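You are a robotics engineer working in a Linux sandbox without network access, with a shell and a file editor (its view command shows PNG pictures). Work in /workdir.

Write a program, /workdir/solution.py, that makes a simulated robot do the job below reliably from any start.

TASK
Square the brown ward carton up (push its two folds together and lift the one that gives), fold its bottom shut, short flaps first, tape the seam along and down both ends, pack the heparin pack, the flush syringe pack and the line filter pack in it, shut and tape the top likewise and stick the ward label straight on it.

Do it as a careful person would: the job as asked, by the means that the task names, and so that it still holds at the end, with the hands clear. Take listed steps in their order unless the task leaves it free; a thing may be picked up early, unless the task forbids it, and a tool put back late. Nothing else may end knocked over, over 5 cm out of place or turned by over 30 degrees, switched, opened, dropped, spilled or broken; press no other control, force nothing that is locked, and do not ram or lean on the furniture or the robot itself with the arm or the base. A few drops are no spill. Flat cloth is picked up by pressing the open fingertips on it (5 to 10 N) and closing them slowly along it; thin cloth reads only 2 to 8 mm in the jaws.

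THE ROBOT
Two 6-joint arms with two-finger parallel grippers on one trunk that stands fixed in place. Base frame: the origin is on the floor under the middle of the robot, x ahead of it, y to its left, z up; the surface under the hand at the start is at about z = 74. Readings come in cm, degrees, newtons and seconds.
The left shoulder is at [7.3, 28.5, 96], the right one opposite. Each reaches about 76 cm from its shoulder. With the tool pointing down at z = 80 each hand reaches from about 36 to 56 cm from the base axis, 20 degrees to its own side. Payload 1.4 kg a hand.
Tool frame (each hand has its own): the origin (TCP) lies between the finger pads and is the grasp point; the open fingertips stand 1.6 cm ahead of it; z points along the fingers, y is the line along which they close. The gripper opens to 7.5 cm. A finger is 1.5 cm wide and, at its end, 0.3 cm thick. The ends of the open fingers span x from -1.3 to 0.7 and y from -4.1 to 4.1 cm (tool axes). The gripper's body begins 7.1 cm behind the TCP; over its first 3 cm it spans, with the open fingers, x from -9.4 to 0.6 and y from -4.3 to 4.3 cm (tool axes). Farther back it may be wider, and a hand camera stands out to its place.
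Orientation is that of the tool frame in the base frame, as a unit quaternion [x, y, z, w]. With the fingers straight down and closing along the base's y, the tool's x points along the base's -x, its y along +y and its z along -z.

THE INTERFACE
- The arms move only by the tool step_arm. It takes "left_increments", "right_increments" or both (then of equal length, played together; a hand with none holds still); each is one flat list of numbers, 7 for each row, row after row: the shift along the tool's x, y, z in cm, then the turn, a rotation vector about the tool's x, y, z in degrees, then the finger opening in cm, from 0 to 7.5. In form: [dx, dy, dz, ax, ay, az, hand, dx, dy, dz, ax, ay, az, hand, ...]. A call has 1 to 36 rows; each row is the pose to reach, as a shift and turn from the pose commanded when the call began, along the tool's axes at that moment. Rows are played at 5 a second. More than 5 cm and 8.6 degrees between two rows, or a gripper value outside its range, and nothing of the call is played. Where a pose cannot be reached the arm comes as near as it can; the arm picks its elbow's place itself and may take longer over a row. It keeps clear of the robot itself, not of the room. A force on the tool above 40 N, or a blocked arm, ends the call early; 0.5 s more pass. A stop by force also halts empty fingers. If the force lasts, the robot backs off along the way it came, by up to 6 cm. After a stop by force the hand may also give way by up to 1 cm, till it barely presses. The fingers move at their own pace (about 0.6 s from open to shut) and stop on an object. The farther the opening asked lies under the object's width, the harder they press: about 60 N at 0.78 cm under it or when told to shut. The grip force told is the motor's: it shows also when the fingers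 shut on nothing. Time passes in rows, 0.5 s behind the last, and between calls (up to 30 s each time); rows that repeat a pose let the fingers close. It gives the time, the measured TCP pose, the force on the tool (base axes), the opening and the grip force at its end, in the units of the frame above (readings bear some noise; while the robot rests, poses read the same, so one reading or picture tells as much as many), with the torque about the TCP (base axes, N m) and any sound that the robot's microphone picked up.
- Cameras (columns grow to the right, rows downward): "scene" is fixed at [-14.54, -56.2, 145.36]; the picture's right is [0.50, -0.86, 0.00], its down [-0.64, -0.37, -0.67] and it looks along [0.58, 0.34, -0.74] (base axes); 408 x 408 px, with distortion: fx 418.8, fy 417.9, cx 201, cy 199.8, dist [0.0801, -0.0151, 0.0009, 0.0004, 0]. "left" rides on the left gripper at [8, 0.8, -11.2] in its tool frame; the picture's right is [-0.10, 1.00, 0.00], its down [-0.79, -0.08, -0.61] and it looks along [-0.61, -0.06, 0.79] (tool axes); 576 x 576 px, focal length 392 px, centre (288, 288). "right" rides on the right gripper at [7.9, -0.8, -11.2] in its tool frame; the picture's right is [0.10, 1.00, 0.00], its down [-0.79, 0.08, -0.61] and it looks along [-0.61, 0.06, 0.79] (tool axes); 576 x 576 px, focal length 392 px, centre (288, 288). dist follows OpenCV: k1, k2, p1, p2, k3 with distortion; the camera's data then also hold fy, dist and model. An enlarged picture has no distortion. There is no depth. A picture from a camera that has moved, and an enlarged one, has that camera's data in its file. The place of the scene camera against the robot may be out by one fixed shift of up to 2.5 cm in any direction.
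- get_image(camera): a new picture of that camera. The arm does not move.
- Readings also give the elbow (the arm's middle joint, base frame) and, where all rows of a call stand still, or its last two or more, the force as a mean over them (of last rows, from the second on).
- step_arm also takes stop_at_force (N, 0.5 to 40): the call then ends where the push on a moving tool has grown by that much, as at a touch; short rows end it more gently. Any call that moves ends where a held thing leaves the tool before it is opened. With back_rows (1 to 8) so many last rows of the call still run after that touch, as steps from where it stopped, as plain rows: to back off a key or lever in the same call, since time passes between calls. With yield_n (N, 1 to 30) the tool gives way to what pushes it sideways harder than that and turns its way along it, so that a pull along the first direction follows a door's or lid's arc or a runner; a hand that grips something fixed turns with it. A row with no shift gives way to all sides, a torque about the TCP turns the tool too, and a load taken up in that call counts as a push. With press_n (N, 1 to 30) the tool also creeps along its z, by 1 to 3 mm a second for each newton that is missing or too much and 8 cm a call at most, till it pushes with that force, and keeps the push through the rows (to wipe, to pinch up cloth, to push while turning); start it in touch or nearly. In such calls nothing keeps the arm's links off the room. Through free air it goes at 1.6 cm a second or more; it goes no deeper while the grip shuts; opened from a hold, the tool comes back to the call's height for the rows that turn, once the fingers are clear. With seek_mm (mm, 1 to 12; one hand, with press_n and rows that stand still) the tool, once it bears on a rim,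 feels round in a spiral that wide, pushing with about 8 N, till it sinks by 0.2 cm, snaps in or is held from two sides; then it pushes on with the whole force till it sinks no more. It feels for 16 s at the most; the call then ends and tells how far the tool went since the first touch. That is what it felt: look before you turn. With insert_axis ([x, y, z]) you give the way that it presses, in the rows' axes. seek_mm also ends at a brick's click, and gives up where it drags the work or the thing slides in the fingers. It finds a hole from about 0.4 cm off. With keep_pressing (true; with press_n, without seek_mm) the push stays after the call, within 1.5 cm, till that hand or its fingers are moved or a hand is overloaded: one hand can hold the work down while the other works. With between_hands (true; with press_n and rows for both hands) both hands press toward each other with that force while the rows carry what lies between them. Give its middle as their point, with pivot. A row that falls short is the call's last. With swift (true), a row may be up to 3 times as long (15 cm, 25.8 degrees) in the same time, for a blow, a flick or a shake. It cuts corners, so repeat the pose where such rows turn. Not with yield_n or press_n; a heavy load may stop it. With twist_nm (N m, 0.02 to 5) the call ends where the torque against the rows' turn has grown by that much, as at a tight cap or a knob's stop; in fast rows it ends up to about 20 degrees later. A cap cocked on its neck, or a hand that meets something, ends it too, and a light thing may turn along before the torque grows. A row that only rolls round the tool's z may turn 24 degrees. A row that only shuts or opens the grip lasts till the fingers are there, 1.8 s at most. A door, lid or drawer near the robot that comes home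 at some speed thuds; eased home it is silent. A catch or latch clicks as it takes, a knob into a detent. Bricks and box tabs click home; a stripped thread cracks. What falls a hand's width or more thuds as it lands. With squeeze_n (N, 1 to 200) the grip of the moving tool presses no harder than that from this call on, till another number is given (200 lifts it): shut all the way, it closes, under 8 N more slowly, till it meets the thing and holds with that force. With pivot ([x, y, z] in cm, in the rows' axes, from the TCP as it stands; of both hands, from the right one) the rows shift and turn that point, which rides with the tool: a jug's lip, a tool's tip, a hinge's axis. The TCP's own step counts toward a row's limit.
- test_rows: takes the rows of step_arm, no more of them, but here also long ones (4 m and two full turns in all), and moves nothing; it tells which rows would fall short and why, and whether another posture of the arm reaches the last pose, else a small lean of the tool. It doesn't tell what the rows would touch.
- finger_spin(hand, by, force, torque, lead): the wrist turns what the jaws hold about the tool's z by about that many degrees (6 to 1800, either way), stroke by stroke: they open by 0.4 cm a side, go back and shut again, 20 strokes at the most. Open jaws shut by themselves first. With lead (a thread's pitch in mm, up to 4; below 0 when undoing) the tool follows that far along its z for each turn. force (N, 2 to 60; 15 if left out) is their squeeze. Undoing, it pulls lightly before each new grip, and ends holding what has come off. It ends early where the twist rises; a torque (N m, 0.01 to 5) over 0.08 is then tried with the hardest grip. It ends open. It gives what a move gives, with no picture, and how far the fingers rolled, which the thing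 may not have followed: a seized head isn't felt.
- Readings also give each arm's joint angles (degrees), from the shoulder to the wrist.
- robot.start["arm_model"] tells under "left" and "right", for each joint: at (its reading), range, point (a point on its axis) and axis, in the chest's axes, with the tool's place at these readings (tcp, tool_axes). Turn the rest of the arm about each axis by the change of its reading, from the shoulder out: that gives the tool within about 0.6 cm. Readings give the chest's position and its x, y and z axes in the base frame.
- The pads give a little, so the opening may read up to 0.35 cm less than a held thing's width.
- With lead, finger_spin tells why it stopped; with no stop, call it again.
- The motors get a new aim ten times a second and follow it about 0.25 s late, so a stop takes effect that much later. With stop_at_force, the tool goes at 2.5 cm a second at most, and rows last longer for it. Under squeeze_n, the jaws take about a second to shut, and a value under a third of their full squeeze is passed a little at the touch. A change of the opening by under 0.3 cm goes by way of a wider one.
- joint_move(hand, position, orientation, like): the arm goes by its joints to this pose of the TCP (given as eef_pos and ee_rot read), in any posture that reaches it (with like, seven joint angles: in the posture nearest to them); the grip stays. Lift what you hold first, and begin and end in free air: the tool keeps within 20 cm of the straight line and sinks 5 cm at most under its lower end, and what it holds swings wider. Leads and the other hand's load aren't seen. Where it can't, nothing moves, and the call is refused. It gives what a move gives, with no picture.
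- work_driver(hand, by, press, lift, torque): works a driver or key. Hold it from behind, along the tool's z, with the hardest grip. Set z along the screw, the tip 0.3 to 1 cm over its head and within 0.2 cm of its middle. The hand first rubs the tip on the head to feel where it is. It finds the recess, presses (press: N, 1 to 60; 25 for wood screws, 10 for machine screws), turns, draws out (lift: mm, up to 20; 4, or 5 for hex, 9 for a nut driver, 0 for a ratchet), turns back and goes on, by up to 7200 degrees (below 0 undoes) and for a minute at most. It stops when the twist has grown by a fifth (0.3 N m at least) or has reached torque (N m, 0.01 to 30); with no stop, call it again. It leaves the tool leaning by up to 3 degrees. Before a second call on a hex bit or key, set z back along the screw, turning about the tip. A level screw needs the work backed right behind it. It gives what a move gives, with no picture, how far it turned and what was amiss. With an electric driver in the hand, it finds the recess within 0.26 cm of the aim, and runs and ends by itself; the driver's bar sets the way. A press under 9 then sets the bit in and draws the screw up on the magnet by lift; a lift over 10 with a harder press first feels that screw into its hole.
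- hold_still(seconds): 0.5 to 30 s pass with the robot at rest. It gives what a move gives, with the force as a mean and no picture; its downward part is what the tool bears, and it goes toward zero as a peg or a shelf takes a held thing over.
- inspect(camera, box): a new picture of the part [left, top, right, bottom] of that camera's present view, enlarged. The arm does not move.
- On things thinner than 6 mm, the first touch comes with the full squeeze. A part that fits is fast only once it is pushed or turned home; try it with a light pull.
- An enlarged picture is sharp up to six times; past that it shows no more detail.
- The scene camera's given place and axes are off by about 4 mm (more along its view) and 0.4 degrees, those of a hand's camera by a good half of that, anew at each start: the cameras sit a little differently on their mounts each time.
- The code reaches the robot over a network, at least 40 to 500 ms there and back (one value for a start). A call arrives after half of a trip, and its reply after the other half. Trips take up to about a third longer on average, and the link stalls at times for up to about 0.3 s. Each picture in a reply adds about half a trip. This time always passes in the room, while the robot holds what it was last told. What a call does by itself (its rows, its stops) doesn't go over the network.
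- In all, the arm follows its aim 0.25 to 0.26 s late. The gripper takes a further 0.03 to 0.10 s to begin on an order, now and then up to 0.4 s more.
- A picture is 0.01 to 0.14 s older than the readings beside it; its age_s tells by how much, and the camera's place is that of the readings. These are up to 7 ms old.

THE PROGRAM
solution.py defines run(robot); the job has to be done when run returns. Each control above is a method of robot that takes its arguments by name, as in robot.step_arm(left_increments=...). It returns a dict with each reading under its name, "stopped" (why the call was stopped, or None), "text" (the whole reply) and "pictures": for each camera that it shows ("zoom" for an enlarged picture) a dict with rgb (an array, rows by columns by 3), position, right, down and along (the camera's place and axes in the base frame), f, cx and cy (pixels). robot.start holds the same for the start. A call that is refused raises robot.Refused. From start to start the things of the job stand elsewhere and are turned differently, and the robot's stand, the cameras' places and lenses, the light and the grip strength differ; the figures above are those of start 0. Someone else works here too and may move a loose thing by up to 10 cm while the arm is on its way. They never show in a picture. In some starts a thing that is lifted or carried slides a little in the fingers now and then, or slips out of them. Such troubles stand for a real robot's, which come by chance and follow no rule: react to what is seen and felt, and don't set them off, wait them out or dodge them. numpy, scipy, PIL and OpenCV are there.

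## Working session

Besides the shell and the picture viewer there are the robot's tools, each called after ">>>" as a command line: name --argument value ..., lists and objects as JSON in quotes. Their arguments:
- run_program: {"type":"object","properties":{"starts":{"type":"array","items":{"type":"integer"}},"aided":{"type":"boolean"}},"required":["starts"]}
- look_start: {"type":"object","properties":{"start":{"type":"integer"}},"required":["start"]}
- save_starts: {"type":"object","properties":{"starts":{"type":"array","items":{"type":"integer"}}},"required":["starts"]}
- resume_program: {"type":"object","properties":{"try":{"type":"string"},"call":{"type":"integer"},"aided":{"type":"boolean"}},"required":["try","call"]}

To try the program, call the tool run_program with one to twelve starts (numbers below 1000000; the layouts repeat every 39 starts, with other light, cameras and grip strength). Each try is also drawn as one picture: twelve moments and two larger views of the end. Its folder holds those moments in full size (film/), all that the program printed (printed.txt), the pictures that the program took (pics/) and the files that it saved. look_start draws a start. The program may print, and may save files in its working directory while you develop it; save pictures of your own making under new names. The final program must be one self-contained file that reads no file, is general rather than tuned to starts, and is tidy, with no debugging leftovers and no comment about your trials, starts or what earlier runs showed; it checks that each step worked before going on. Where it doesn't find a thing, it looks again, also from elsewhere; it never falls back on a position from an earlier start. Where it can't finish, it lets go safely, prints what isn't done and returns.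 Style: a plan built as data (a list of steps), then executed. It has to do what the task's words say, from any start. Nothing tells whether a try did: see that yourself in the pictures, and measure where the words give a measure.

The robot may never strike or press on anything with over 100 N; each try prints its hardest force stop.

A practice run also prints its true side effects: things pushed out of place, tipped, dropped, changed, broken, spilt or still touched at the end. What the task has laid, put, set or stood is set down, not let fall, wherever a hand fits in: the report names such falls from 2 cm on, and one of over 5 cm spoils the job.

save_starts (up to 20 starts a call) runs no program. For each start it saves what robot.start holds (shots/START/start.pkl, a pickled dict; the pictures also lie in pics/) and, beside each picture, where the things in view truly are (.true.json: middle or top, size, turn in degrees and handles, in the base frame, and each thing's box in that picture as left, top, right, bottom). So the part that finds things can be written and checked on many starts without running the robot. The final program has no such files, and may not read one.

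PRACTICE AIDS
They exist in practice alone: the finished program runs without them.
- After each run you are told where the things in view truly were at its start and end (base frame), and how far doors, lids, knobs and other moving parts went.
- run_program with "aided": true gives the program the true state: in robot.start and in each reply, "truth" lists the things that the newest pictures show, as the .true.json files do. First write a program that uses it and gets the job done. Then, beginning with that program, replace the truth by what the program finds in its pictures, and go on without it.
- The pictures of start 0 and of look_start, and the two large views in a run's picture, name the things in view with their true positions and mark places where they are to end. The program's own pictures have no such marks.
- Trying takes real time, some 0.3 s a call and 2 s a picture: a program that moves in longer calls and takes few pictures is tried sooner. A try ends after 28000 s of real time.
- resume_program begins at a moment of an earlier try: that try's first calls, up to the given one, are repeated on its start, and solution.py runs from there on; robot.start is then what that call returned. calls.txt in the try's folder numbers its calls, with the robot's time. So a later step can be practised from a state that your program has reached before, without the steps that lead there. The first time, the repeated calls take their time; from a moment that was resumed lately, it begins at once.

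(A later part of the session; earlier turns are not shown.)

View /workdir/tmp/m.png

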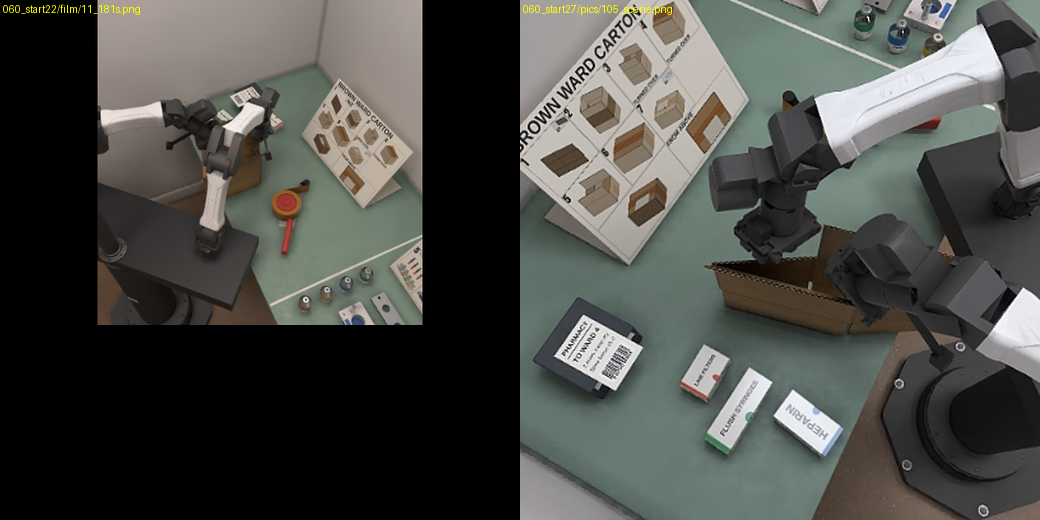

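```bash
cd /workdir && wc -l src/*.py dev/*.py && cat src/a_geometry.py src/b_driver.py
```

```text
   256 src/a_geometry.py
   166 src/b_driver.py
   134 src/c_room.py
   244 src/d_vision.py
   204 src/e_things.py
   163 src/f_scene.py
    95 src/g_slide.py
   227 src/h_square.py
   114 src/i_fold.py
   209 src/j_tape.py
    69 src/k_turn.py
    40 dev/dry.py
    59 dev/fake.py
    83 dev/harness.py
     4 dev/r1.py
     6 dev/v3.py
    20 dev/v4.py
  2093 total
from copy import copy
from functools import lru_cache
from itertools import product

import cv2
import numpy as np
from scipy.linalg import block_diag
from scipy.spatial.distance import cdist

# ---------------------------------------------------------------- geometry (cm, degrees, newtons)

X, Y, Z = np.eye(3)
ZERO = np.zeros(3)
TABLE = 74.0


def unit(v):
    v = np.asarray(v, float)
    return v / np.linalg.norm(v)


def cross(a, b):
    return np.array([a[1] * b[2] - a[2] * b[1], a[2] * b[0] - a[0] * b[2], a[0] * b[1] - a[1] * b[0]])


def sin(deg):
    return np.sin(np.radians(deg))


def cos(deg):
    return np.cos(np.radians(deg))


def wrap(deg, period=360):
    return (deg + period / 2) % period - period / 2


def bearing(v):
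    return np.degrees(np.arctan2(v[1], v[0]))


def heading(azimuth, elevation=0):
    return np.array([cos(azimuth) * cos(elevation), sin(azimuth) * cos(elevation), sin(elevation)])


def turn(vector):
    """Rotation matrix of a rotation vector."""
    return cv2.Rodrigues(np.radians(np.asarray(vector, float)))[0]


def turn_vector(R):
    return np.degrees(cv2.Rodrigues(np.ascontiguousarray(R))[0].ravel())


def axes(z, x=None, y=None):
    """A frame with this z axis, and its x or y axis as near as can be to the given one."""
    z = unit(z)
    if x is None:
        x = cross(y, z)
    x = unit(x - z * np.dot(x, z))
    return np.column_stack([x, cross(z, x), z])


class Pose:
    def __init__(self, p=ZERO, R=np.eye(3)):
        self.p, self.R = np.array(p, float), np.array(R, float)

    def __matmul__(self, other):
        return Pose(self.at(other.p), self.R @ other.R)

    def __add__(self, shift):
        return Pose(self.p + shift, self.R)

    def __sub__(self, shift):
        return Pose(self.p - shift, self.R)

    def at(self, *points):
        """Local points in the outer frame."""
        return np.asarray(points[0] if len(points) == 1 else points, float) @ self.R.T + self.p

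    def local(self, points):
        return (np.asarray(points, float) - self.p) @ self.R

    def inverse(self):
        return Pose(-self.p @ self.R, self.R.T)

    def turned(self, vector, about):
        R = turn(vector)
        return Pose(about + R @ (self.p - about), R @ self.R)

    def toward(self, other, share):
        return Pose(self.p + (other.p - self.p) * share, self.R @ turn(turn_vector(self.R.T @ other.R) * share))

    def gap(self, other):
        return np.linalg.norm(other.p - self.p), np.linalg.norm(turn_vector(self.R.T @ other.R))

    @property
    def yaw(self):
        return bearing(self.R[:, 0])


def level(x, y, z, yaw):
    return Pose([x, y, z], turn(Z * yaw))


def placing(point, R, at):
    """The pose with axes R whose local point 'at' lies on the given point."""
    return Pose(point - R @ at, R)


# ---------------------------------------------------------------- the arms

SIDE = {'left': 1, 'right': -1}
OTHER = {'left': 'right', 'right': 'left'}
LIMITS = np.array([[-148, 173], [-88, 118], [2, 175], [-88, 88], [2, 178], [-118, 118]], float)
STIFFNESS = np.array([400, 400, 300, 14, 14, 10.0])
FLANGE = np.array([[0, 0, 1], [0, 1, 0], [-1, 0, 0]], float)
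OPEN = 7.5
TIP = np.array([-0.3, 0, 1.6])


def shoulder(hand):
    return np.array([6, 30 * SIDE[hand], 96.0])


def forward(hand, q):
    """The tool's pose, and the places of shoulder, elbow and both wrist joints."""
    s = SIDE[hand]
    R = turn(Z * -s * q[0])
    joints = [shoulder(hand) + R @ [2, 0, 0]]
    for angle, link in ((q[1], [0, 0, 26.4]), (q[2] - 90, [24.5, 0, 6]), (q[3], [7.4, 0, 0])):
        R = R @ turn(Y * angle)
        joints.append(joints[-1] + R @ link)
    R = R @ turn(Z * s * (q[4] - 90)) @ turn(X * -s * q[5])
    return Pose(joints[-1] + R @ [16.63, 0, -4.4], R @ FLANGE), joints


def inverse(hand, pose):
    """Joint angles for a pose, and how many degrees they keep from their ends (below 0: out of reach)."""
    s, upper, fore = SIDE[hand], 26.4, 25.22
    w = pose.at(-4.4, 0, -16.63) - shoulder(hand)
    azimuth = bearing(w)
    R = turn(Z * -azimuth) @ pose.R @ FLANGE.T
    yaw = np.degrees(np.arcsin(np.clip(R[1, 0], -1, 1)))
    pitch = (bearing([R[0, 0], -R[2, 0]]) + 90) % 360 - 90
    R = turn(Z * -yaw) @ turn(Y * -pitch) @ R
    out, up = np.hypot(w[0], w[1]) - 2 - 7.4 * cos(pitch), w[2] + 7.4 * sin(pitch)
    span = np.hypot(out, up)
    bend = np.degrees(np.arccos(np.clip((span ** 2 - upper ** 2 - fore ** 2) / (2 * upper * fore), -1, 1)))
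    lean = bearing([up, out]) - bearing([upper + fore * cos(bend), fore * sin(bend)])
    q = np.array([-s * azimuth, lean, bend + 13.76, pitch - lean - bend + 76.24, 90 + s * yaw, -s * bearing(R[1:, 1])])
    return q, min((q - LIMITS[:, 0]).min(), (LIMITS[:, 1] - q).min(), 8 * (upper + fore - span))


def jacobian(hand, q):
    """Shift and turn of the tool for one degree of each joint."""
    here = forward(hand, q)[0]
    moved = [forward(hand, q + step)[0] for step in np.eye(6) * 0.05]
    return np.array([np.r_[m.p - here.p, turn_vector(m.R @ here.R.T)] for m in moved]).T / 0.05


def pushing(hand, pose, force, at=TIP, twist=ZERO):
    """The pose to command so that the soft arm, standing at 'pose', pushes with this force at a point of the tool."""
    q = inverse(hand, pose)[0]
    torque = jacobian(hand, q).T @ np.r_[np.asarray(force) * 0.573, cross(pose.R @ at, force) * 0.01 + twist]
    return forward(hand, q + np.degrees(torque / STIFFNESS))[0]


@lru_cache(64)
def hand_balls(opening):
    """Balls (x, y, z, radius) in the tool frame that fill fingers, gripper and camera."""
    finger = [(-0.3, 0.15, 1.4, 0.2), (0.2, 0.3, 0, 0.4), (-1.2, 0.3, 0, 0.4), (0.1, 0.5, -2.7, 0.5), (-3, 0.6, -1.8, 0.6),
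              (-5.2, 0.5, -3.2, 0.5), (-3, 1, -4, 1), (0, 0.6, -5.6, 0.6), (-8.8, 0.6, -6, 0.6), (-4.4, 1.1, -5.6, 1.2)]
    balls = [(x, s * (opening / 2 + y), z, r) for x, y, z, r in finger for s in (1, -1)]
    balls += [(x, y, -8.6, 1.6) for x in (-7.9, -4.4, -0.9) for y in (-2.8, 0, 2.8)]
    return np.array(balls + [(-4.4, 0, -12.5, 3.3), (2, 0, -11.8, 1.2), (5, 0, -11.8, 1.2), (8.6, 0, -12, 2.3)])


def carried(pose, balls):
    return np.column_stack([pose.at(balls[:, :3]), balls[:, 3]])


def arm_balls(hand, pose, opening, q=None):
    """Balls in the base frame that fill the hand and the arm."""
    root, elbow, pitch, yaw = forward(hand, inverse(hand, pose)[0] if q is None else q)[1]
    links = [(*yaw, 3.9), (*pitch, 4)] + [(*(pitch + (elbow - pitch) * share), 3.5) for share in (0.25, 0.5, 0.75, 1)]
    links += [(*(root + (elbow - root) * share), 4.5) for share in (0.55, 0.78)]
    return np.vstack([carried(pose, hand_balls(opening)), links])


def between(one, other):
    return (cdist(one[:, :3], other[:, :3]) - one[:, None, 3] - other[None, :, 3]).min()


CUBE = np.array([[x, y, z] for x in (-0.5, 0.5) for y in (-0.5, 0.5) for z in (-0.5, 0.5)])


class Box:
    def __init__(self, pose, size):
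        self.pose, self.size = pose, np.array(size, float)

    def corners(self):
        return self.pose.at(CUBE * self.size)

    def hides(self, eye, points):
        """Which of the points lie behind the box as seen from the eye."""
        start = self.pose.local(eye)
        ray = self.pose.local(points) - start + 1e-9
        one, two = (-self.size / 2 - start) / ray, (self.size / 2 - start) / ray
        enters, leaves = np.minimum(one, two).max(axis=1), np.maximum(one, two).min(axis=1)
        return (enters < leaves) & (leaves > 0) & (enters < 1 - 0.6 / np.linalg.norm(ray, axis=1))

    def balls(self, step=3):
        """Balls that roughly fill the box."""
        radius = min(self.size.min(), step) / 2
        ticks = [np.linspace(radius - side / 2, side / 2 - radius, 1 + int(np.ceil((side - 2 * radius) / step))) for side in self.size]
        return carried(self.pose, np.array([(*point, radius) for point in product(*ticks)]))


class Drum(Box):
    """A cylinder about the z axis."""
    RING = np.array([[cos(a) / 2, sin(a) / 2, z] for a in range(0, 360, 15) for z in (-0.5, 0.5)])

    def corners(self):
        return self.pose.at(self.RING * self.size)

    def balls(self, step=3):
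        radius = min(self.size.min(), step) / 2
        return carried(self.pose, np.insert(self.RING[::3] * (self.size - 2 * radius), 3, radius, axis=1))


class Obstacles:
    """Named boxes, to measure the distance to."""

    def __init__(self, boxes, skip=()):
        self.names = [name for name in boxes if not any(word in name for word in skip)]
        self.R = np.array([boxes[name].pose.R for name in self.names])
        self.p = np.array([boxes[name].pose.p for name in self.names])[:, None]
        self.half = np.array([boxes[name].size / 2 for name in self.names])[:, None]
        self.round = np.array([type(boxes[name]) is Drum for name in self.names])

    def gaps(self, balls):
        """The distance from each box to each ball."""
        local = np.abs((balls[:, :3] - self.p) @ self.R)
        local[self.round, :, :2] = np.linalg.norm(local[self.round, :, :2], axis=2, keepdims=True) * [1, 0]
        beyond = local - self.half
        return np.linalg.norm(np.maximum(beyond, 0), axis=2) + np.minimum(beyond.max(axis=2), 0) - balls[:, 3]

    def nearest(self, balls):
        return min(zip(self.gaps(balls).min(axis=1), self.names))


TRUNK = {'crossbar': Box(Pose([4.25, 0, 81.7]), (26.5, 88, 8.5)),
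         'mast': Box(Pose([-3, 0, 120]), (10, 10, 80)),
         'left base': Box(Pose([6, 30, 91]), (12, 12, 16)),
         'right base': Box(Pose([6, -30, 91]), (12, 12, 16))}


# ---------------------------------------------------------------- moving the arms

class Trouble(Exception):
    """A step did not go as planned."""


class Calibration:
    """How far each arm truly stands from its readings: six joints, the camera's mount (turn, shift) and the arm's foot."""
    PART = {'left': slice(0, 15), 'right': slice(15, 30)}
    AT_FIRST = np.tile([1.5, 1, 1, 2.5, 2.5, 2.5] + [0.3] * 3 + [0.25] * 3 + [0.3] * 3, 2)
    DRIFT = np.tile([0.06] * 3 + [0.15] * 3 + [0] * 6 + [0.04] * 3, 2)
    EACH_VIEW = np.array([0.35] * 3 + [0.15] * 3)

    def __init__(self):
        self.offset, self.doubt = np.zeros(30), np.diag(self.AT_FIRST ** 2)

    def true(self, hand, pose, sign=1):
        """The true pose for one that is read; with sign -1, the other way round."""
        offset, q = sign * self.offset[self.PART[hand]], inverse(hand, pose)[0]
        read, true = forward(hand, q)[0], forward(hand, q + offset[:6])[0]
        return Pose(pose.p + true.p - read.p + offset[12:], true.R @ read.R.T @ pose.R)

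    def mount(self, hand, given):
        offset = self.offset[self.PART[hand]]
        return Pose(given.p + offset[9:12], turn(offset[6:9]) @ given.R)

    def slopes(self, hand, tool, camera):
        """How each offset turns a camera about the tool's point, and shifts it."""
        lever = np.radians([cross(axis, tool.p - camera.p) for axis in tool.R.T]).T
        none, slopes = np.zeros((3, 3)), np.zeros((6, 30))
        slopes[:, self.PART[hand]] = np.hstack([np.roll(jacobian(hand, inverse(hand, tool)[0]), 3, axis=0),
                                                np.block([[tool.R, none, none], [lever, tool.R, np.eye(3)]])])
        return slopes


class Arms:
    """Plays paths of (pose, opening) on the robot and keeps track of what was commanded. All poses are true ones."""

    def __init__(self, robot):
        self.robot, self.reading, self.calibration = robot, robot.start, Calibration()
        self.sent = {hand: self.read(hand) for hand in SIDE}
        self.command, self.lag = dict(self.sent), {hand: Pose() for hand in SIDE}
        self.opening = {hand: min(OPEN, self.width(hand) + 0.1) for hand in SIDE}

    def read(self, hand):
        return Pose(self.reading[hand + '_eef_pos'], forward(hand, np.delete(self.reading[hand + '_joint angles'], 2))[0].R)

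    def pose(self, hand):
        return self.calibration.true(hand, self.read(hand))

    def width(self, hand):
        return self.reading[hand + '_gripper_width']

    def call(self, name, **arguments):
        reply = getattr(self.robot, name)(**arguments)
        if 'left_eef_pos' in reply:
            self.reading = reply
        return reply

    def for_motors(self, hand, pose):
        lag = self.lag[hand]
        pose = self.calibration.true(hand, Pose(pose.p + lag.p, lag.R @ pose.R), -1)
        q, margin = inverse(hand, pose)
        if margin < -12:
            raise Trouble('the %s hand does not reach that far' % hand)
        return pose if margin > 1 else forward(hand, np.clip(q, LIMITS[:, 0] + 1, LIMITS[:, 1] - 1))[0]

    def take_stock(self, hand):
        """Works out anew which true pose the motors have been sent to."""
        pose, lag = self.calibration.true(hand, self.sent[hand]), self.lag[hand]
        self.command[hand] = Pose(pose.p - lag.p, lag.R.T @ pose.R)

    def rows(self, paths):
        """The paths for the motors, at equal length and in steps that one row can take; short ones where the arms are close."""
        rows, last = {hand: [] for hand in paths}, dict(self.sent)
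        for k in range(max(map(len, paths.values()))):
            step = {hand: path[min(k, len(path) - 1)] for hand, path in paths.items()}
            ahead = {**last, **{hand: self.for_motors(hand, pose) for hand, (pose, _) in step.items()}}
            close = between(*(arm_balls(hand, ahead[hand], OPEN) for hand in SIDE)) < 8
            count = 1 + int(max((np.array(last[hand].gap(ahead[hand])) / ((1.6, 5.2) if close else (4.7, 8.2))).max() for hand in step))
            for hand, (_, opening) in step.items():
                rows[hand] += [(last[hand].toward(ahead[hand], (n + 1) / count), opening) for n in range(count)]
            last = ahead
        return rows

    def play(self, paths, **options):
        """Plays one path for each named hand, together. Returns what was said of it."""
        rows, text = self.rows(paths), ''
        for first in range(0, max(map(len, rows.values())), 36):
            parts = {hand: path[first:first + 36] for hand, path in rows.items()}
            reply = self.call('step_arm', **options, **{
                hand + '_increments': [round(float(number), 4) for pose, opening in part for number in
                                       (*self.sent[hand].local(pose.p), *turn_vector(self.sent[hand].R.T @ pose.R), opening)]
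                for hand, part in parts.items()})
            text += reply['text']
            short = [line for line in reply['text'].splitlines() if 'out of reach' in line]
            for hand, part in parts.items():
                self.sent[hand], self.opening[hand] = part[-1]
                if reply['stopped'] or any(line.startswith(hand) for line in short):
                    self.sent[hand], self.lag[hand] = self.read(hand), Pose()
                self.take_stock(hand)
            if reply['stopped'] or short:
                raise Trouble(reply['stopped'] or short[0])
        self.command.update({hand: path[-1][0] for hand, path in paths.items()})
        return text

    def line(self, hand, *goals, opening=None, speed=3.0, spin=7.0, rows=1):
        """A path of straight pieces from the commanded pose through the goals."""
        path, start = [], self.command[hand]
        opening = self.opening[hand] if opening is None else opening
        for goal in goals:
            length, angle = start.gap(goal)
            count = int(np.ceil(max(rows, length / speed, angle / spin)))
            path += [(start.toward(goal, (k + 1) / count), opening) for k in range(count)]
            start = goal
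        return path

    def swing(self, hand, *goals, opening=None):
        """A path through the goals along which the joints turn evenly."""
        path, start = [], self.command[hand]
        opening = self.opening[hand] if opening is None else opening
        for goal in goals:
            q0, q1 = inverse(hand, start)[0], inverse(hand, goal)[0]
            count = 1
            while True:
                poses = [start] + [forward(hand, q0 + (q1 - q0) * k / count)[0] for k in range(1, count)] + [goal]
                worst = max(max(a.gap(b)[0] / 4.2, a.gap(b)[1] / 7.8) for a, b in zip(poses, poses[1:]))
                if worst <= 1:
                    break
                if count > 150:
                    raise Trouble('no smooth way for the %s hand' % hand)
                count = int(np.ceil(count * worst))
            path += [(pose, opening) for pose in poses[1:]]
            start = goal
        return path

    def move(self, hand, *goals, opening=None, speed=3.0, spin=7.0, rows=1, **options):
        return self.play({hand: self.line(hand, *goals, opening=opening, speed=speed, spin=spin, rows=rows)}, **options)

    def grip(self, hand, opening, squeeze=200):
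        self.play({hand: [(self.command[hand], opening)] * 4}, squeeze_n=squeeze)
        return self.width(hand)

    def settle(self, *hands, within=0.15, tries=2):
        """Takes out what the soft joints lag behind the command."""
        for _ in range(tries):
            if all(max(np.array(self.pose(hand).gap(self.command[hand])) / (1, 10)) < within for hand in hands):
                break
            for hand in hands:
                now, goal, lag = self.pose(hand), self.command[hand], self.lag[hand]
                self.lag[hand] = Pose(lag.p + goal.p - now.p, goal.R @ now.R.T @ lag.R)
            self.play({hand: self.line(hand, self.command[hand]) for hand in hands})

    def touch(self, hand, pose, way, at=TIP):
        """Feels along the way for a surface that is expected at this pose. Returns how much farther on it lies."""
        before = (self.pose(hand).at(at) - pose.at(at)) @ way
        for depth in np.arange(0.2, 2.7, 0.4):
            self.move(hand, pose + way * depth, speed=0.5)
            reached = (self.pose(hand).at(at) - pose.at(at)) @ way
            print('   touch', round(depth, 1), round(reached, 2), end='')  #dev
            if reached < depth - 0.45 and reached < before + 0.15:
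                return reached
            before = reached
        raise Trouble('the %s hand felt nothing where it should have touched' % hand)
```

```bash
cd /workdir && cat src/c_room.py src/d_vision.py
```

```text
# ---------------------------------------------------------------- keeping clear of things

def pointing(azimuth, pitch, roll=0):
    """Tool axes for fingers that point this far below the horizon; without roll the camera hangs under them."""
    return axes(heading(azimuth, -pitch), x=heading(azimuth, -pitch - 90)) @ turn(Z * roll)


def radial(hand, point):
    return bearing(point - shoulder(hand))


def post(hand, azimuth, reach, height, pitch, roll=0):
    return Pose(shoulder(hand) * [1, 1, 0] + heading(azimuth) * reach + Z * height, pointing(azimuth, pitch, roll))


def postures(hand, point, swings, pitches, rolls=(0,), pitch=None):
    """Tool axes for work at a point, each with a cost for how far it is from the plainest."""
    pitch = np.mean(pitches) if pitch is None else pitch
    return [(abs(a) * 0.008 + abs(p - pitch) * 0.015 + abs(r) * 0.004, pointing(radial(hand, point) + a, p, r))
            for a, p, r in product(swings, pitches, rolls)]


REST = {'left': post('left', -45, 27, 101, 85), 'right': post('right', -60, 20, 98, 96)}
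EMPTY = np.zeros((0, 4))


class Mover(Arms):
    """Chooses postures and ways that keep clear of the boxes in self.things."""

    def __init__(self, robot):
        super().__init__(robot)
        self.things, self.load = {}, {hand: EMPTY for hand in SIDE}

    def balls(self, hand, pose=None, opening=None, q=None):
        pose, opening = pose or self.command[hand], self.opening[hand] if opening is None else opening
        return np.vstack([arm_balls(hand, pose, opening, q), carried(pose, self.load[hand])])

    def gauge(self, hand, opening=None, skip=(), other=None, extra=()):
        """A function that gives the least clearance (cm) of the arm at some poses, and what limits it.

        Five degrees to a joint's end count as 1 cm, and so do 2.5 cm to the other arm."""
        obstacles = Obstacles({**TRUNK, **self.things, **dict(extra), 'table': Box(Pose(Z * (TABLE - 10)), (400, 400, 20))}, skip)
        other = self.balls(OTHER[hand]) if other is None else other

        def room(poses, floor=-99):
            angles, least = [], (99, '')
            for pose in poses:
                q, margin = inverse(hand, pose)
                angles.append(q)
                least = min(least, (margin / 5, 'reach'))
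                if least[0] <= floor:
                    return least
            for pose, q in zip(poses, angles):
                balls = self.balls(hand, pose, opening, q)
                least = min(least, obstacles.nearest(balls), (99 if 'arm' in skip else (between(balls, other) - 1) / 2.5, 'arm'))
                if least[0] <= floor:
                    break
            return least
        return room

    def best(self, hand, choices, poses, enough=2.5, **options):
        """Of (cost, choice) pairs the one whose poses have the most room for their cost: (score, choice, room, limit)."""
        best, gauge = (-99, None, -99, 'reach'), self.gauge(hand, **options)
        for cost, choice in sorted(choices, key=lambda pair: pair[0]):
            if enough - cost <= best[0]:
                break
            room, limit = gauge(poses(choice), best[0] + cost)
            score = min(room, enough, 4 * room - 1.5) - cost
            if score > best[0]:
                best = score, choice, room, limit
        return best

    def choose(self, hand, choices, poses, **options):
        _, choice, room, limit = self.best(hand, choices, poses, **options)
        if room < 0.1:
            raise Trouble('no room for the %s hand (%s)' % (hand, limit))
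        return choice

    def route(self, hand, goal, opening=None, skip=()):
        """A path to the goal that keeps clear of everything."""
        start = self.command[hand]
        gauge = self.gauge(hand, max(self.opening[hand], opening or 0), skip)
        want = min(2.5, gauge([start, goal])[0] - 0.3)

        def raised(pose, up, back):
            return pose + (Z * up - pose.R[:, 2] * back)

        lifts = [(0, 0), (5, 0), (0, 6), (6, 6), (12, 0), (12, 8), (20, 6)]
        ways = [(sum(a) + sum(b), [raised(p, *lift) for p, lift in ((start, a), (goal, b)) if any(lift)]) for a in lifts for b in lifts]
        ways = [way for _, way in sorted(ways, key=lambda pair: pair[0])]
        middle = (inverse(hand, start)[0] + inverse(hand, goal)[0]) / 2
        spread = np.random.default_rng(0).normal(size=(150, 6)) * [20, 25, 25, 25, 20, 30]
        for k, q in enumerate(np.clip(middle + spread, LIMITS[:, 0] + 15, LIMITS[:, 1] - 15)):
            way = ways[k % 25]
            ways.append(way[:1] + [forward(hand, q)[0]] + way[1:])
        best, score = None, -np.inf
        for way in ways:
            if way and gauge(way, max(score, 0))[0] <= max(score, 0):
                continue
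            try:
                path = self.swing(hand, *way, goal, opening=opening)
            except Trouble:
                continue
            room = gauge([pose for pose, _ in path], score)[0]
            if room > score:
                best, score = path, room
            if room >= want:
                break
        if score < min(want, 0.5):
            raise Trouble('no free way for the %s hand (%s)' % (hand, gauge([start, goal])[1]))
        return best

    def travel(self, hand, goal, opening=None, skip=()):
        self.lag[hand] = Pose()
        self.take_stock(hand)
        if max(self.command[hand].gap(goal)) < 0.5 and opening in (None, self.opening[hand]):
            return
        try:
            self.play({hand: self.route(hand, goal, opening, skip)})
        except Trouble as trouble:
            if 'other arm' not in str(trouble):
                raise
            self.move(hand, self.command[hand] + unit(self.command[hand].p - self.command[OTHER[hand]].p) * 3, speed=1)
            self.play({hand: self.route(hand, goal, opening, skip)})

    def arrive(self, hand, goal, opening=None, skip=()):
        self.travel(hand, goal, opening, skip)
        self.settle(hand)

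    def rest(self, *hands):
        for hand in hands:
            self.travel(hand, REST[hand])


# ---------------------------------------------------------------- pictures

def ramp(value, low, high):
    return np.clip((value - low) / (high - low), 0, 1)


def sample(image, pixels, outside=0.0):
    pixels = np.asarray(pixels, np.float32)
    return cv2.remap(image, pixels[..., 0], pixels[..., 1], cv2.INTER_LINEAR, borderValue=outside)


class View:
    """A hand camera's picture, split by colour. The hand truly stands a little off its reading: self.error tells how."""

    def __init__(self, picture, hand, read, width, other_balls, calibration, tables):
        self.hand, self.tool, self.rgb = hand, calibration.true(hand, read), picture['rgb']
        given = Pose(picture['position'], np.column_stack([picture[k] for k in ('right', 'down', 'along')]))
        self.camera = self.tool @ calibration.mount(hand, read.inverse() @ given)
        self.focal, self.centre = picture['f'], np.array([picture['cx'], picture['cy']])
        self.eye, self.error, self.offset = self.camera, np.zeros(6), calibration.offset.copy()
        self.slopes = calibration.slopes(hand, self.tool, self.camera)
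        red, green, blue = cv2.split(np.log(cv2.GaussianBlur(self.rgb.astype(np.float32), (0, 0), 0.8) + 1))
        warm, cool, light = red - green, blue - green, (red + green + blue) / 3
        greenish = (warm + cool < -0.12) & (warm < 0) & (cool > -0.3) & (light > 3.8)
        if greenish.sum() > 4000 or hand not in tables:
            tables.setdefault(hand, []).append([np.median(part[greenish]) if greenish.any() else usual
                                                for part, usual in ((warm, -0.12), (cool, -0.09), (light, 4.7))])
        table = np.median(tables[hand], axis=0).astype(np.float32)
        warm, cool, self.light = warm - table[0], cool - table[1], light - table[2]
        lit = ramp(self.light, -1.25, -0.95)
        self.colour = {
            'table': ramp(np.hypot(warm, cool), 0.13, 0.07) * lit,
            'card': ramp(warm, 0.17, 0.27) * ramp(cool + 0.1 * warm, -0.11, -0.19) * ramp(warm + cool, 0.45, 0.33) * lit,
            'tape': ramp(warm - cool, 0.8, 0.95) * ramp(cool, -0.25, -0.35) * lit,
            'red': ramp(warm + cool, 0.42, 0.6) * lit,
            'green': ramp(warm + cool, -0.2, -0.4) * ramp(cool, 0, -0.1) * lit,
            'blue': ramp(cool - warm, 0.25, 0.45) * ramp(cool, 0.15, 0.25) * lit,
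            'white': ramp(np.hypot(warm - 0.17, cool - 0.05), 0.17, 0.11) * ramp(self.light, -0.3, -0.1),
            'dark': 1 - ramp(self.light, -0.85, -0.6)}
        self.colour['pack'] = (1 - self.colour['table']) * (1 - self.colour['card']) * ramp(self.light, -0.85, -0.6)
        plain = self.colour['table'] + self.colour['card'] + self.colour['tape'] + self.colour['red'] < 0.5
        robot = (self.paint([box.corners() for box in TRUNK.values()]) | self.blot(other_balls, 1.5)) & plain
        fingers = self.blot(arm_balls(hand, self.tool, width)[:20], 1.3) & (self.light < -0.7)
        fingers[430:, 40:540] = 1
        robot = cv2.morphologyEx(robot | fingers, cv2.MORPH_OPEN, np.ones((3, 3)))
        self.open = 1 - cv2.dilate(robot, np.ones((5, 5))).astype(np.float32)

    def blot(self, balls, margin):
        canvas = np.zeros(self.light.shape, np.uint8)
        for ball, place in zip(balls, self.camera.local(balls[:, :3])):
            if place[2] > ball[3] + 1:
                middle = np.clip(self.centre + self.focal * place[:2] / place[2], -5000, 5000)
                radius = self.focal * (ball[3] + margin) * np.linalg.norm(place) / place[2] ** 2 + 8
                cv2.circle(canvas, tuple(int(k) for k in middle), int(min(radius, 3000)), 1, -1)
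        return canvas

    def true(self, pose, error=None):
        """Where something that rides on the hand truly is."""
        error = self.error if error is None else error
        return pose.turned(error[:3], self.tool.p) + error[3:]

    def adjust(self, error):
        self.error = np.array(error)
        self.eye = self.true(self.camera)

    def project(self, points, error=None):
        local = (self.eye if error is None else self.true(self.camera, error)).local(points)
        return self.centre + self.focal * local[..., :2] / np.maximum(local[..., 2:], 1)

    def ground(self, pixels, height):
        """Where the rays through these pixels meet a level plane."""
        rays = np.insert((np.asarray(pixels, float) - self.centre) / self.focal, 2, 1, axis=-1) @ self.eye.R.T
        return self.eye.p + rays * ((height - self.eye.p[2]) / np.minimum(rays[..., 2:], -0.05))

    def outline(self, corners):
        """The outline of a convex body in the picture, cut off in front of the lens."""
        local = self.eye.local(corners)
        front, behind = local[local[:, 2] > 2], local[local[:, 2] <= 2]
        if len(behind) and len(front):
            share = (front[:, None, 2:] - 2) / (front[:, None, 2:] - behind[None, :, 2:])
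            front = np.vstack([front, (front[:, None] + (behind[None] - front[:, None]) * share).reshape(-1, 3)])
        return cv2.convexHull(np.float32(self.centre + self.focal * front[:, :2] / front[:, 2:]))[:, 0] if len(front) else None

    def paint(self, bodies, scale=1, inks=None):
        canvas = np.zeros((self.rgb.shape[0] // scale, self.rgb.shape[1] // scale), np.uint8)
        for k, outline in enumerate(map(self.outline, bodies)):
            if outline is not None:
                cv2.fillConvexPoly(canvas, np.int32((outline + 0.5) * 16 / scale - 8), inks[k] if inks else 1, shift=4)
        return canvas

    def evidence(self, colour, scale, screens=()):
        """For each pixel of a smaller picture, how much it speaks for (+1) or against (-1) this colour."""
        size = self.rgb.shape[1] // scale, self.rgb.shape[0] // scale
        evidence = cv2.resize((2 * self.colour[colour] - 1) * self.open, size, interpolation=cv2.INTER_AREA)
        return np.where(self.paint([box.corners() for box in screens], scale), np.maximum(evidence, 0), evidence)

    def without(self, boxes):
        """The same view with the pale pixels of these boxes taken out."""
        view, pale = copy(self), cv2.dilate(np.uint8(self.colour['pack'] > 0.5), np.ones((3, 3)))
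        view.open = self.open * (1 - self.paint([box.corners() for box in boxes]) * pale)
        return view


def agreement(views, parts, screens=()):
    """How many points of the parts' outline the pictures bear out, and their share of those in view."""
    marks = np.vstack([edge_marks(view, parts, 3, screens) for view in views])
    found = marks[marks[:, 8] == 0, 7] > 0
    return found.sum(), found.sum() / max(1, len(found))


def edge_marks(view, parts, reach, screens=()):
    """Points on the visible edges of the (colour, box) parts, and where the picture has the edge, up to 'reach' pixels off.

    Gives rows of: two corner numbers, the share between them, the edge's normal, the place found and a weight."""
    eye, corners = view.eye, [box.corners() for _, box in parts]
    covered = {colour: view.paint([c for c, part in zip(corners, parts) if part[0] == colour]).astype(np.float32) for colour, _ in parts}
    steps, marks, first = np.arange(-reach - 3, reach + 4), [], 0
    for (colour, box), points in zip(parts, corners):
        first += len(points)
        depth, pixels = eye.local(points)[:, 2], view.project(points)
        if depth.min() < 1.5:
            continue
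        hull = cv2.convexHull(np.float32(pixels), returnPoints=False)[:, 0]
        rows = [(i, j, (k + 0.5) / count) for i, j in zip(hull, np.roll(hull, -1))
                for count in [min(60, int(np.linalg.norm(pixels[i] - pixels[j]) / 7 + 0.4))] for k in range(count)]
        if not rows:
            continue
        rows = np.array(rows)
        i, j, share = rows[:, 0].astype(int), rows[:, 1].astype(int), rows[:, 2:]
        spots = points[i] + (points[j] - points[i]) * share
        place, along = view.project(spots), pixels[j] - pixels[i]
        normal = along[:, ::-1] * [1, -1] / np.linalg.norm(along, axis=1)[:, None]
        normal *= np.sign(((place - pixels.mean(axis=0)) * normal).sum(axis=1))[:, None]
        line = place[:, None] + normal[:, None] * steps[None, :, None]
        clear = sample(view.open, line) > 0.9
        seen = clear[:, reach:reach + 7].all(axis=1)
        for other in [part[1] for part in parts if part[1] is not box and type(part[1]) is Box] + list(screens):
            seen &= ~other.hides(eye.p, spots)
        inner = sample(covered[colour], line[:, reach + 6:reach + 7])[:, 0] > 0.5
        profile = np.where(inner[:, None], sample(view.light, line) * 5, sample(view.colour[colour], line))
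        fall = sum(profile[:, 3 - k:len(steps) - 3 - k] - profile[:, 3 + k:len(steps) - 3 + k] for k in (1, 2, 3)) / 3
        fall = np.where(inner[:, None], np.minimum(np.abs(fall), 0.5) + 0.05 * np.abs(fall), fall)
        fall *= clear[:, :-6] & clear[:, 6:]
        best = np.argmax(fall * (1 - 0.3 * (steps[3:-3] / reach) ** 2), axis=1)
        weight = (fall.max(axis=1) > 0.3) * np.where(inner, 0.4 * (reach < 9), 1)
        found = place + normal * (best - reach)[:, None]
        marks.append(np.column_stack([i + first - len(points), j + first - len(points), share, normal, found, weight, inner])[seen])
    return np.vstack(marks) if marks else np.zeros((0, 9))


class Fit:
    """Fits the numbers of a model so that its edges lie on those of the pictures; with a calibration, also the views' errors."""

    def __init__(self, views, model, guess, spread, calibration=None, reaches=(14, 9, 6, 4, 3), screens=(), start=None):
        self.views, self.model, count = views, model, len(guess)
        state = np.concatenate([guess if start is None else start] + [view.error for view in views]).astype(float)
        prior, firmness = np.array(guess, float), np.diag(np.array(spread, float) ** -2)
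        if calibration:
            links = np.vstack([view.slopes for view in views])
            doubt = calibration.doubt + np.diag(calibration.DRIFT ** 2)
            expected = np.concatenate([view.slopes @ (calibration.offset - view.offset) for view in views])
            scatter = links @ doubt @ links.T + np.diag(np.tile(calibration.EACH_VIEW, len(views)) ** 2)
            prior, firmness = np.r_[prior, expected], block_diag(firmness, np.linalg.inv(scatter))
        free = len(prior)
        for reach in reaches:
            parts = model(state[:count])
            marks = [edge_marks(view, parts, reach, screens) for view in views]
            weight = np.vstack(marks)[:, 7]
            miss = self.misses(state, marks)
            slopes = np.column_stack([(self.misses(state + step, marks) - miss) / 0.01 for step in np.eye(len(state))[:free] * 0.01])
            for _ in range(4):
                trust = weight / (1 + (miss / (0.4 * reach)) ** 2) ** 1.5 / 16
                curvature = slopes.T * trust @ slopes + firmness
                state[:free] -= np.linalg.solve(curvature, slopes.T * trust @ miss + firmness @ (state[:free] - prior))
                miss = self.misses(state, marks)
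            for view, error in zip(views, state[count:].reshape(-1, 6)):
                view.adjust(error)
        left = np.linalg.inv(curvature)
        self.values, self.doubt = state[:count], np.sqrt(np.diag(left))[:count]
        self.count, self.match = agreement(views, model(self.values), screens)
        if calibration:
            gain = doubt @ links.T @ np.linalg.inv(scatter)
            self.learned = calibration.offset + gain @ (state[count:] - expected), doubt - gain @ (scatter - left[count:, count:]) @ gain.T

    def misses(self, state, marks):
        count = len(state) - 6 * len(self.views)
        corners, misses = np.vstack([box.corners() for _, box in self.model(state[:count])]), []
        for view, error, rows in zip(self.views, state[count:].reshape(-1, 6), marks):
            one, two = corners[rows[:, 0].astype(int)], corners[rows[:, 1].astype(int)]
            misses.append(((view.project(one + (two - one) * rows[:, 2:3], error) - rows[:, 5:7]) * rows[:, 3:5]).sum(axis=1))
        return np.concatenate(misses)


def climb(score, start, steps, rounds=5):
    """A pattern search for the highest score."""
    here, steps = np.array(start, float), np.array(steps, float)
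    best = score(here)
    for _ in range(rounds):
        for _ in range(12):
            before = here
            for step in np.diag(steps)[steps > 0]:
                for trial in (here + step, here - step):
                    value = score(trial)
                    if value > best:
                        here, best = trial, value
                        break
            if here is before:
                break
            value = score(2 * here - before)
            if value > best:
                here, best = 2 * here - before, value
        steps = steps / 2
    return best, here


LENS, SIGHT = np.array([8, 0, -11.2]), unit([-0.25, 0, 1])


class Eyes(Mover):
    def __init__(self, robot):
        super().__init__(robot)
        self.tables = {}

    def look(self, *hands):
        return [View(self.call('get_image', camera=hand)['pictures'][hand], hand, self.read(hand), self.width(hand),
                     arm_balls(OTHER[hand], self.pose(OTHER[hand]), self.width(OTHER[hand])), self.calibration, self.tables)
                for hand in hands]

    def learn(self, fit):
        self.calibration.offset, self.calibration.doubt = fit.learned
        for hand in SIDE:
            self.take_stock(hand)

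    def watch(self, hand, target, distance=32, pitch=70, opening=None):
        """Takes a picture with the target well in view."""
        def poses(choice):
            return [placing(target, choice[0], LENS + SIGHT * choice[1])]

        choices = [(cost + abs(more) * 0.06, (R, distance + more)) for more in (-10, -5, 0, 5, 10, 18)
                   for cost, R in postures(hand, target, range(-30, 31, 15), range(30, 91, 10), range(-60, 61, 30), pitch)]
        self.travel(hand, *poses(self.choose(hand, choices, poses, enough=3, opening=opening)), opening)
        return self.look(hand)
```

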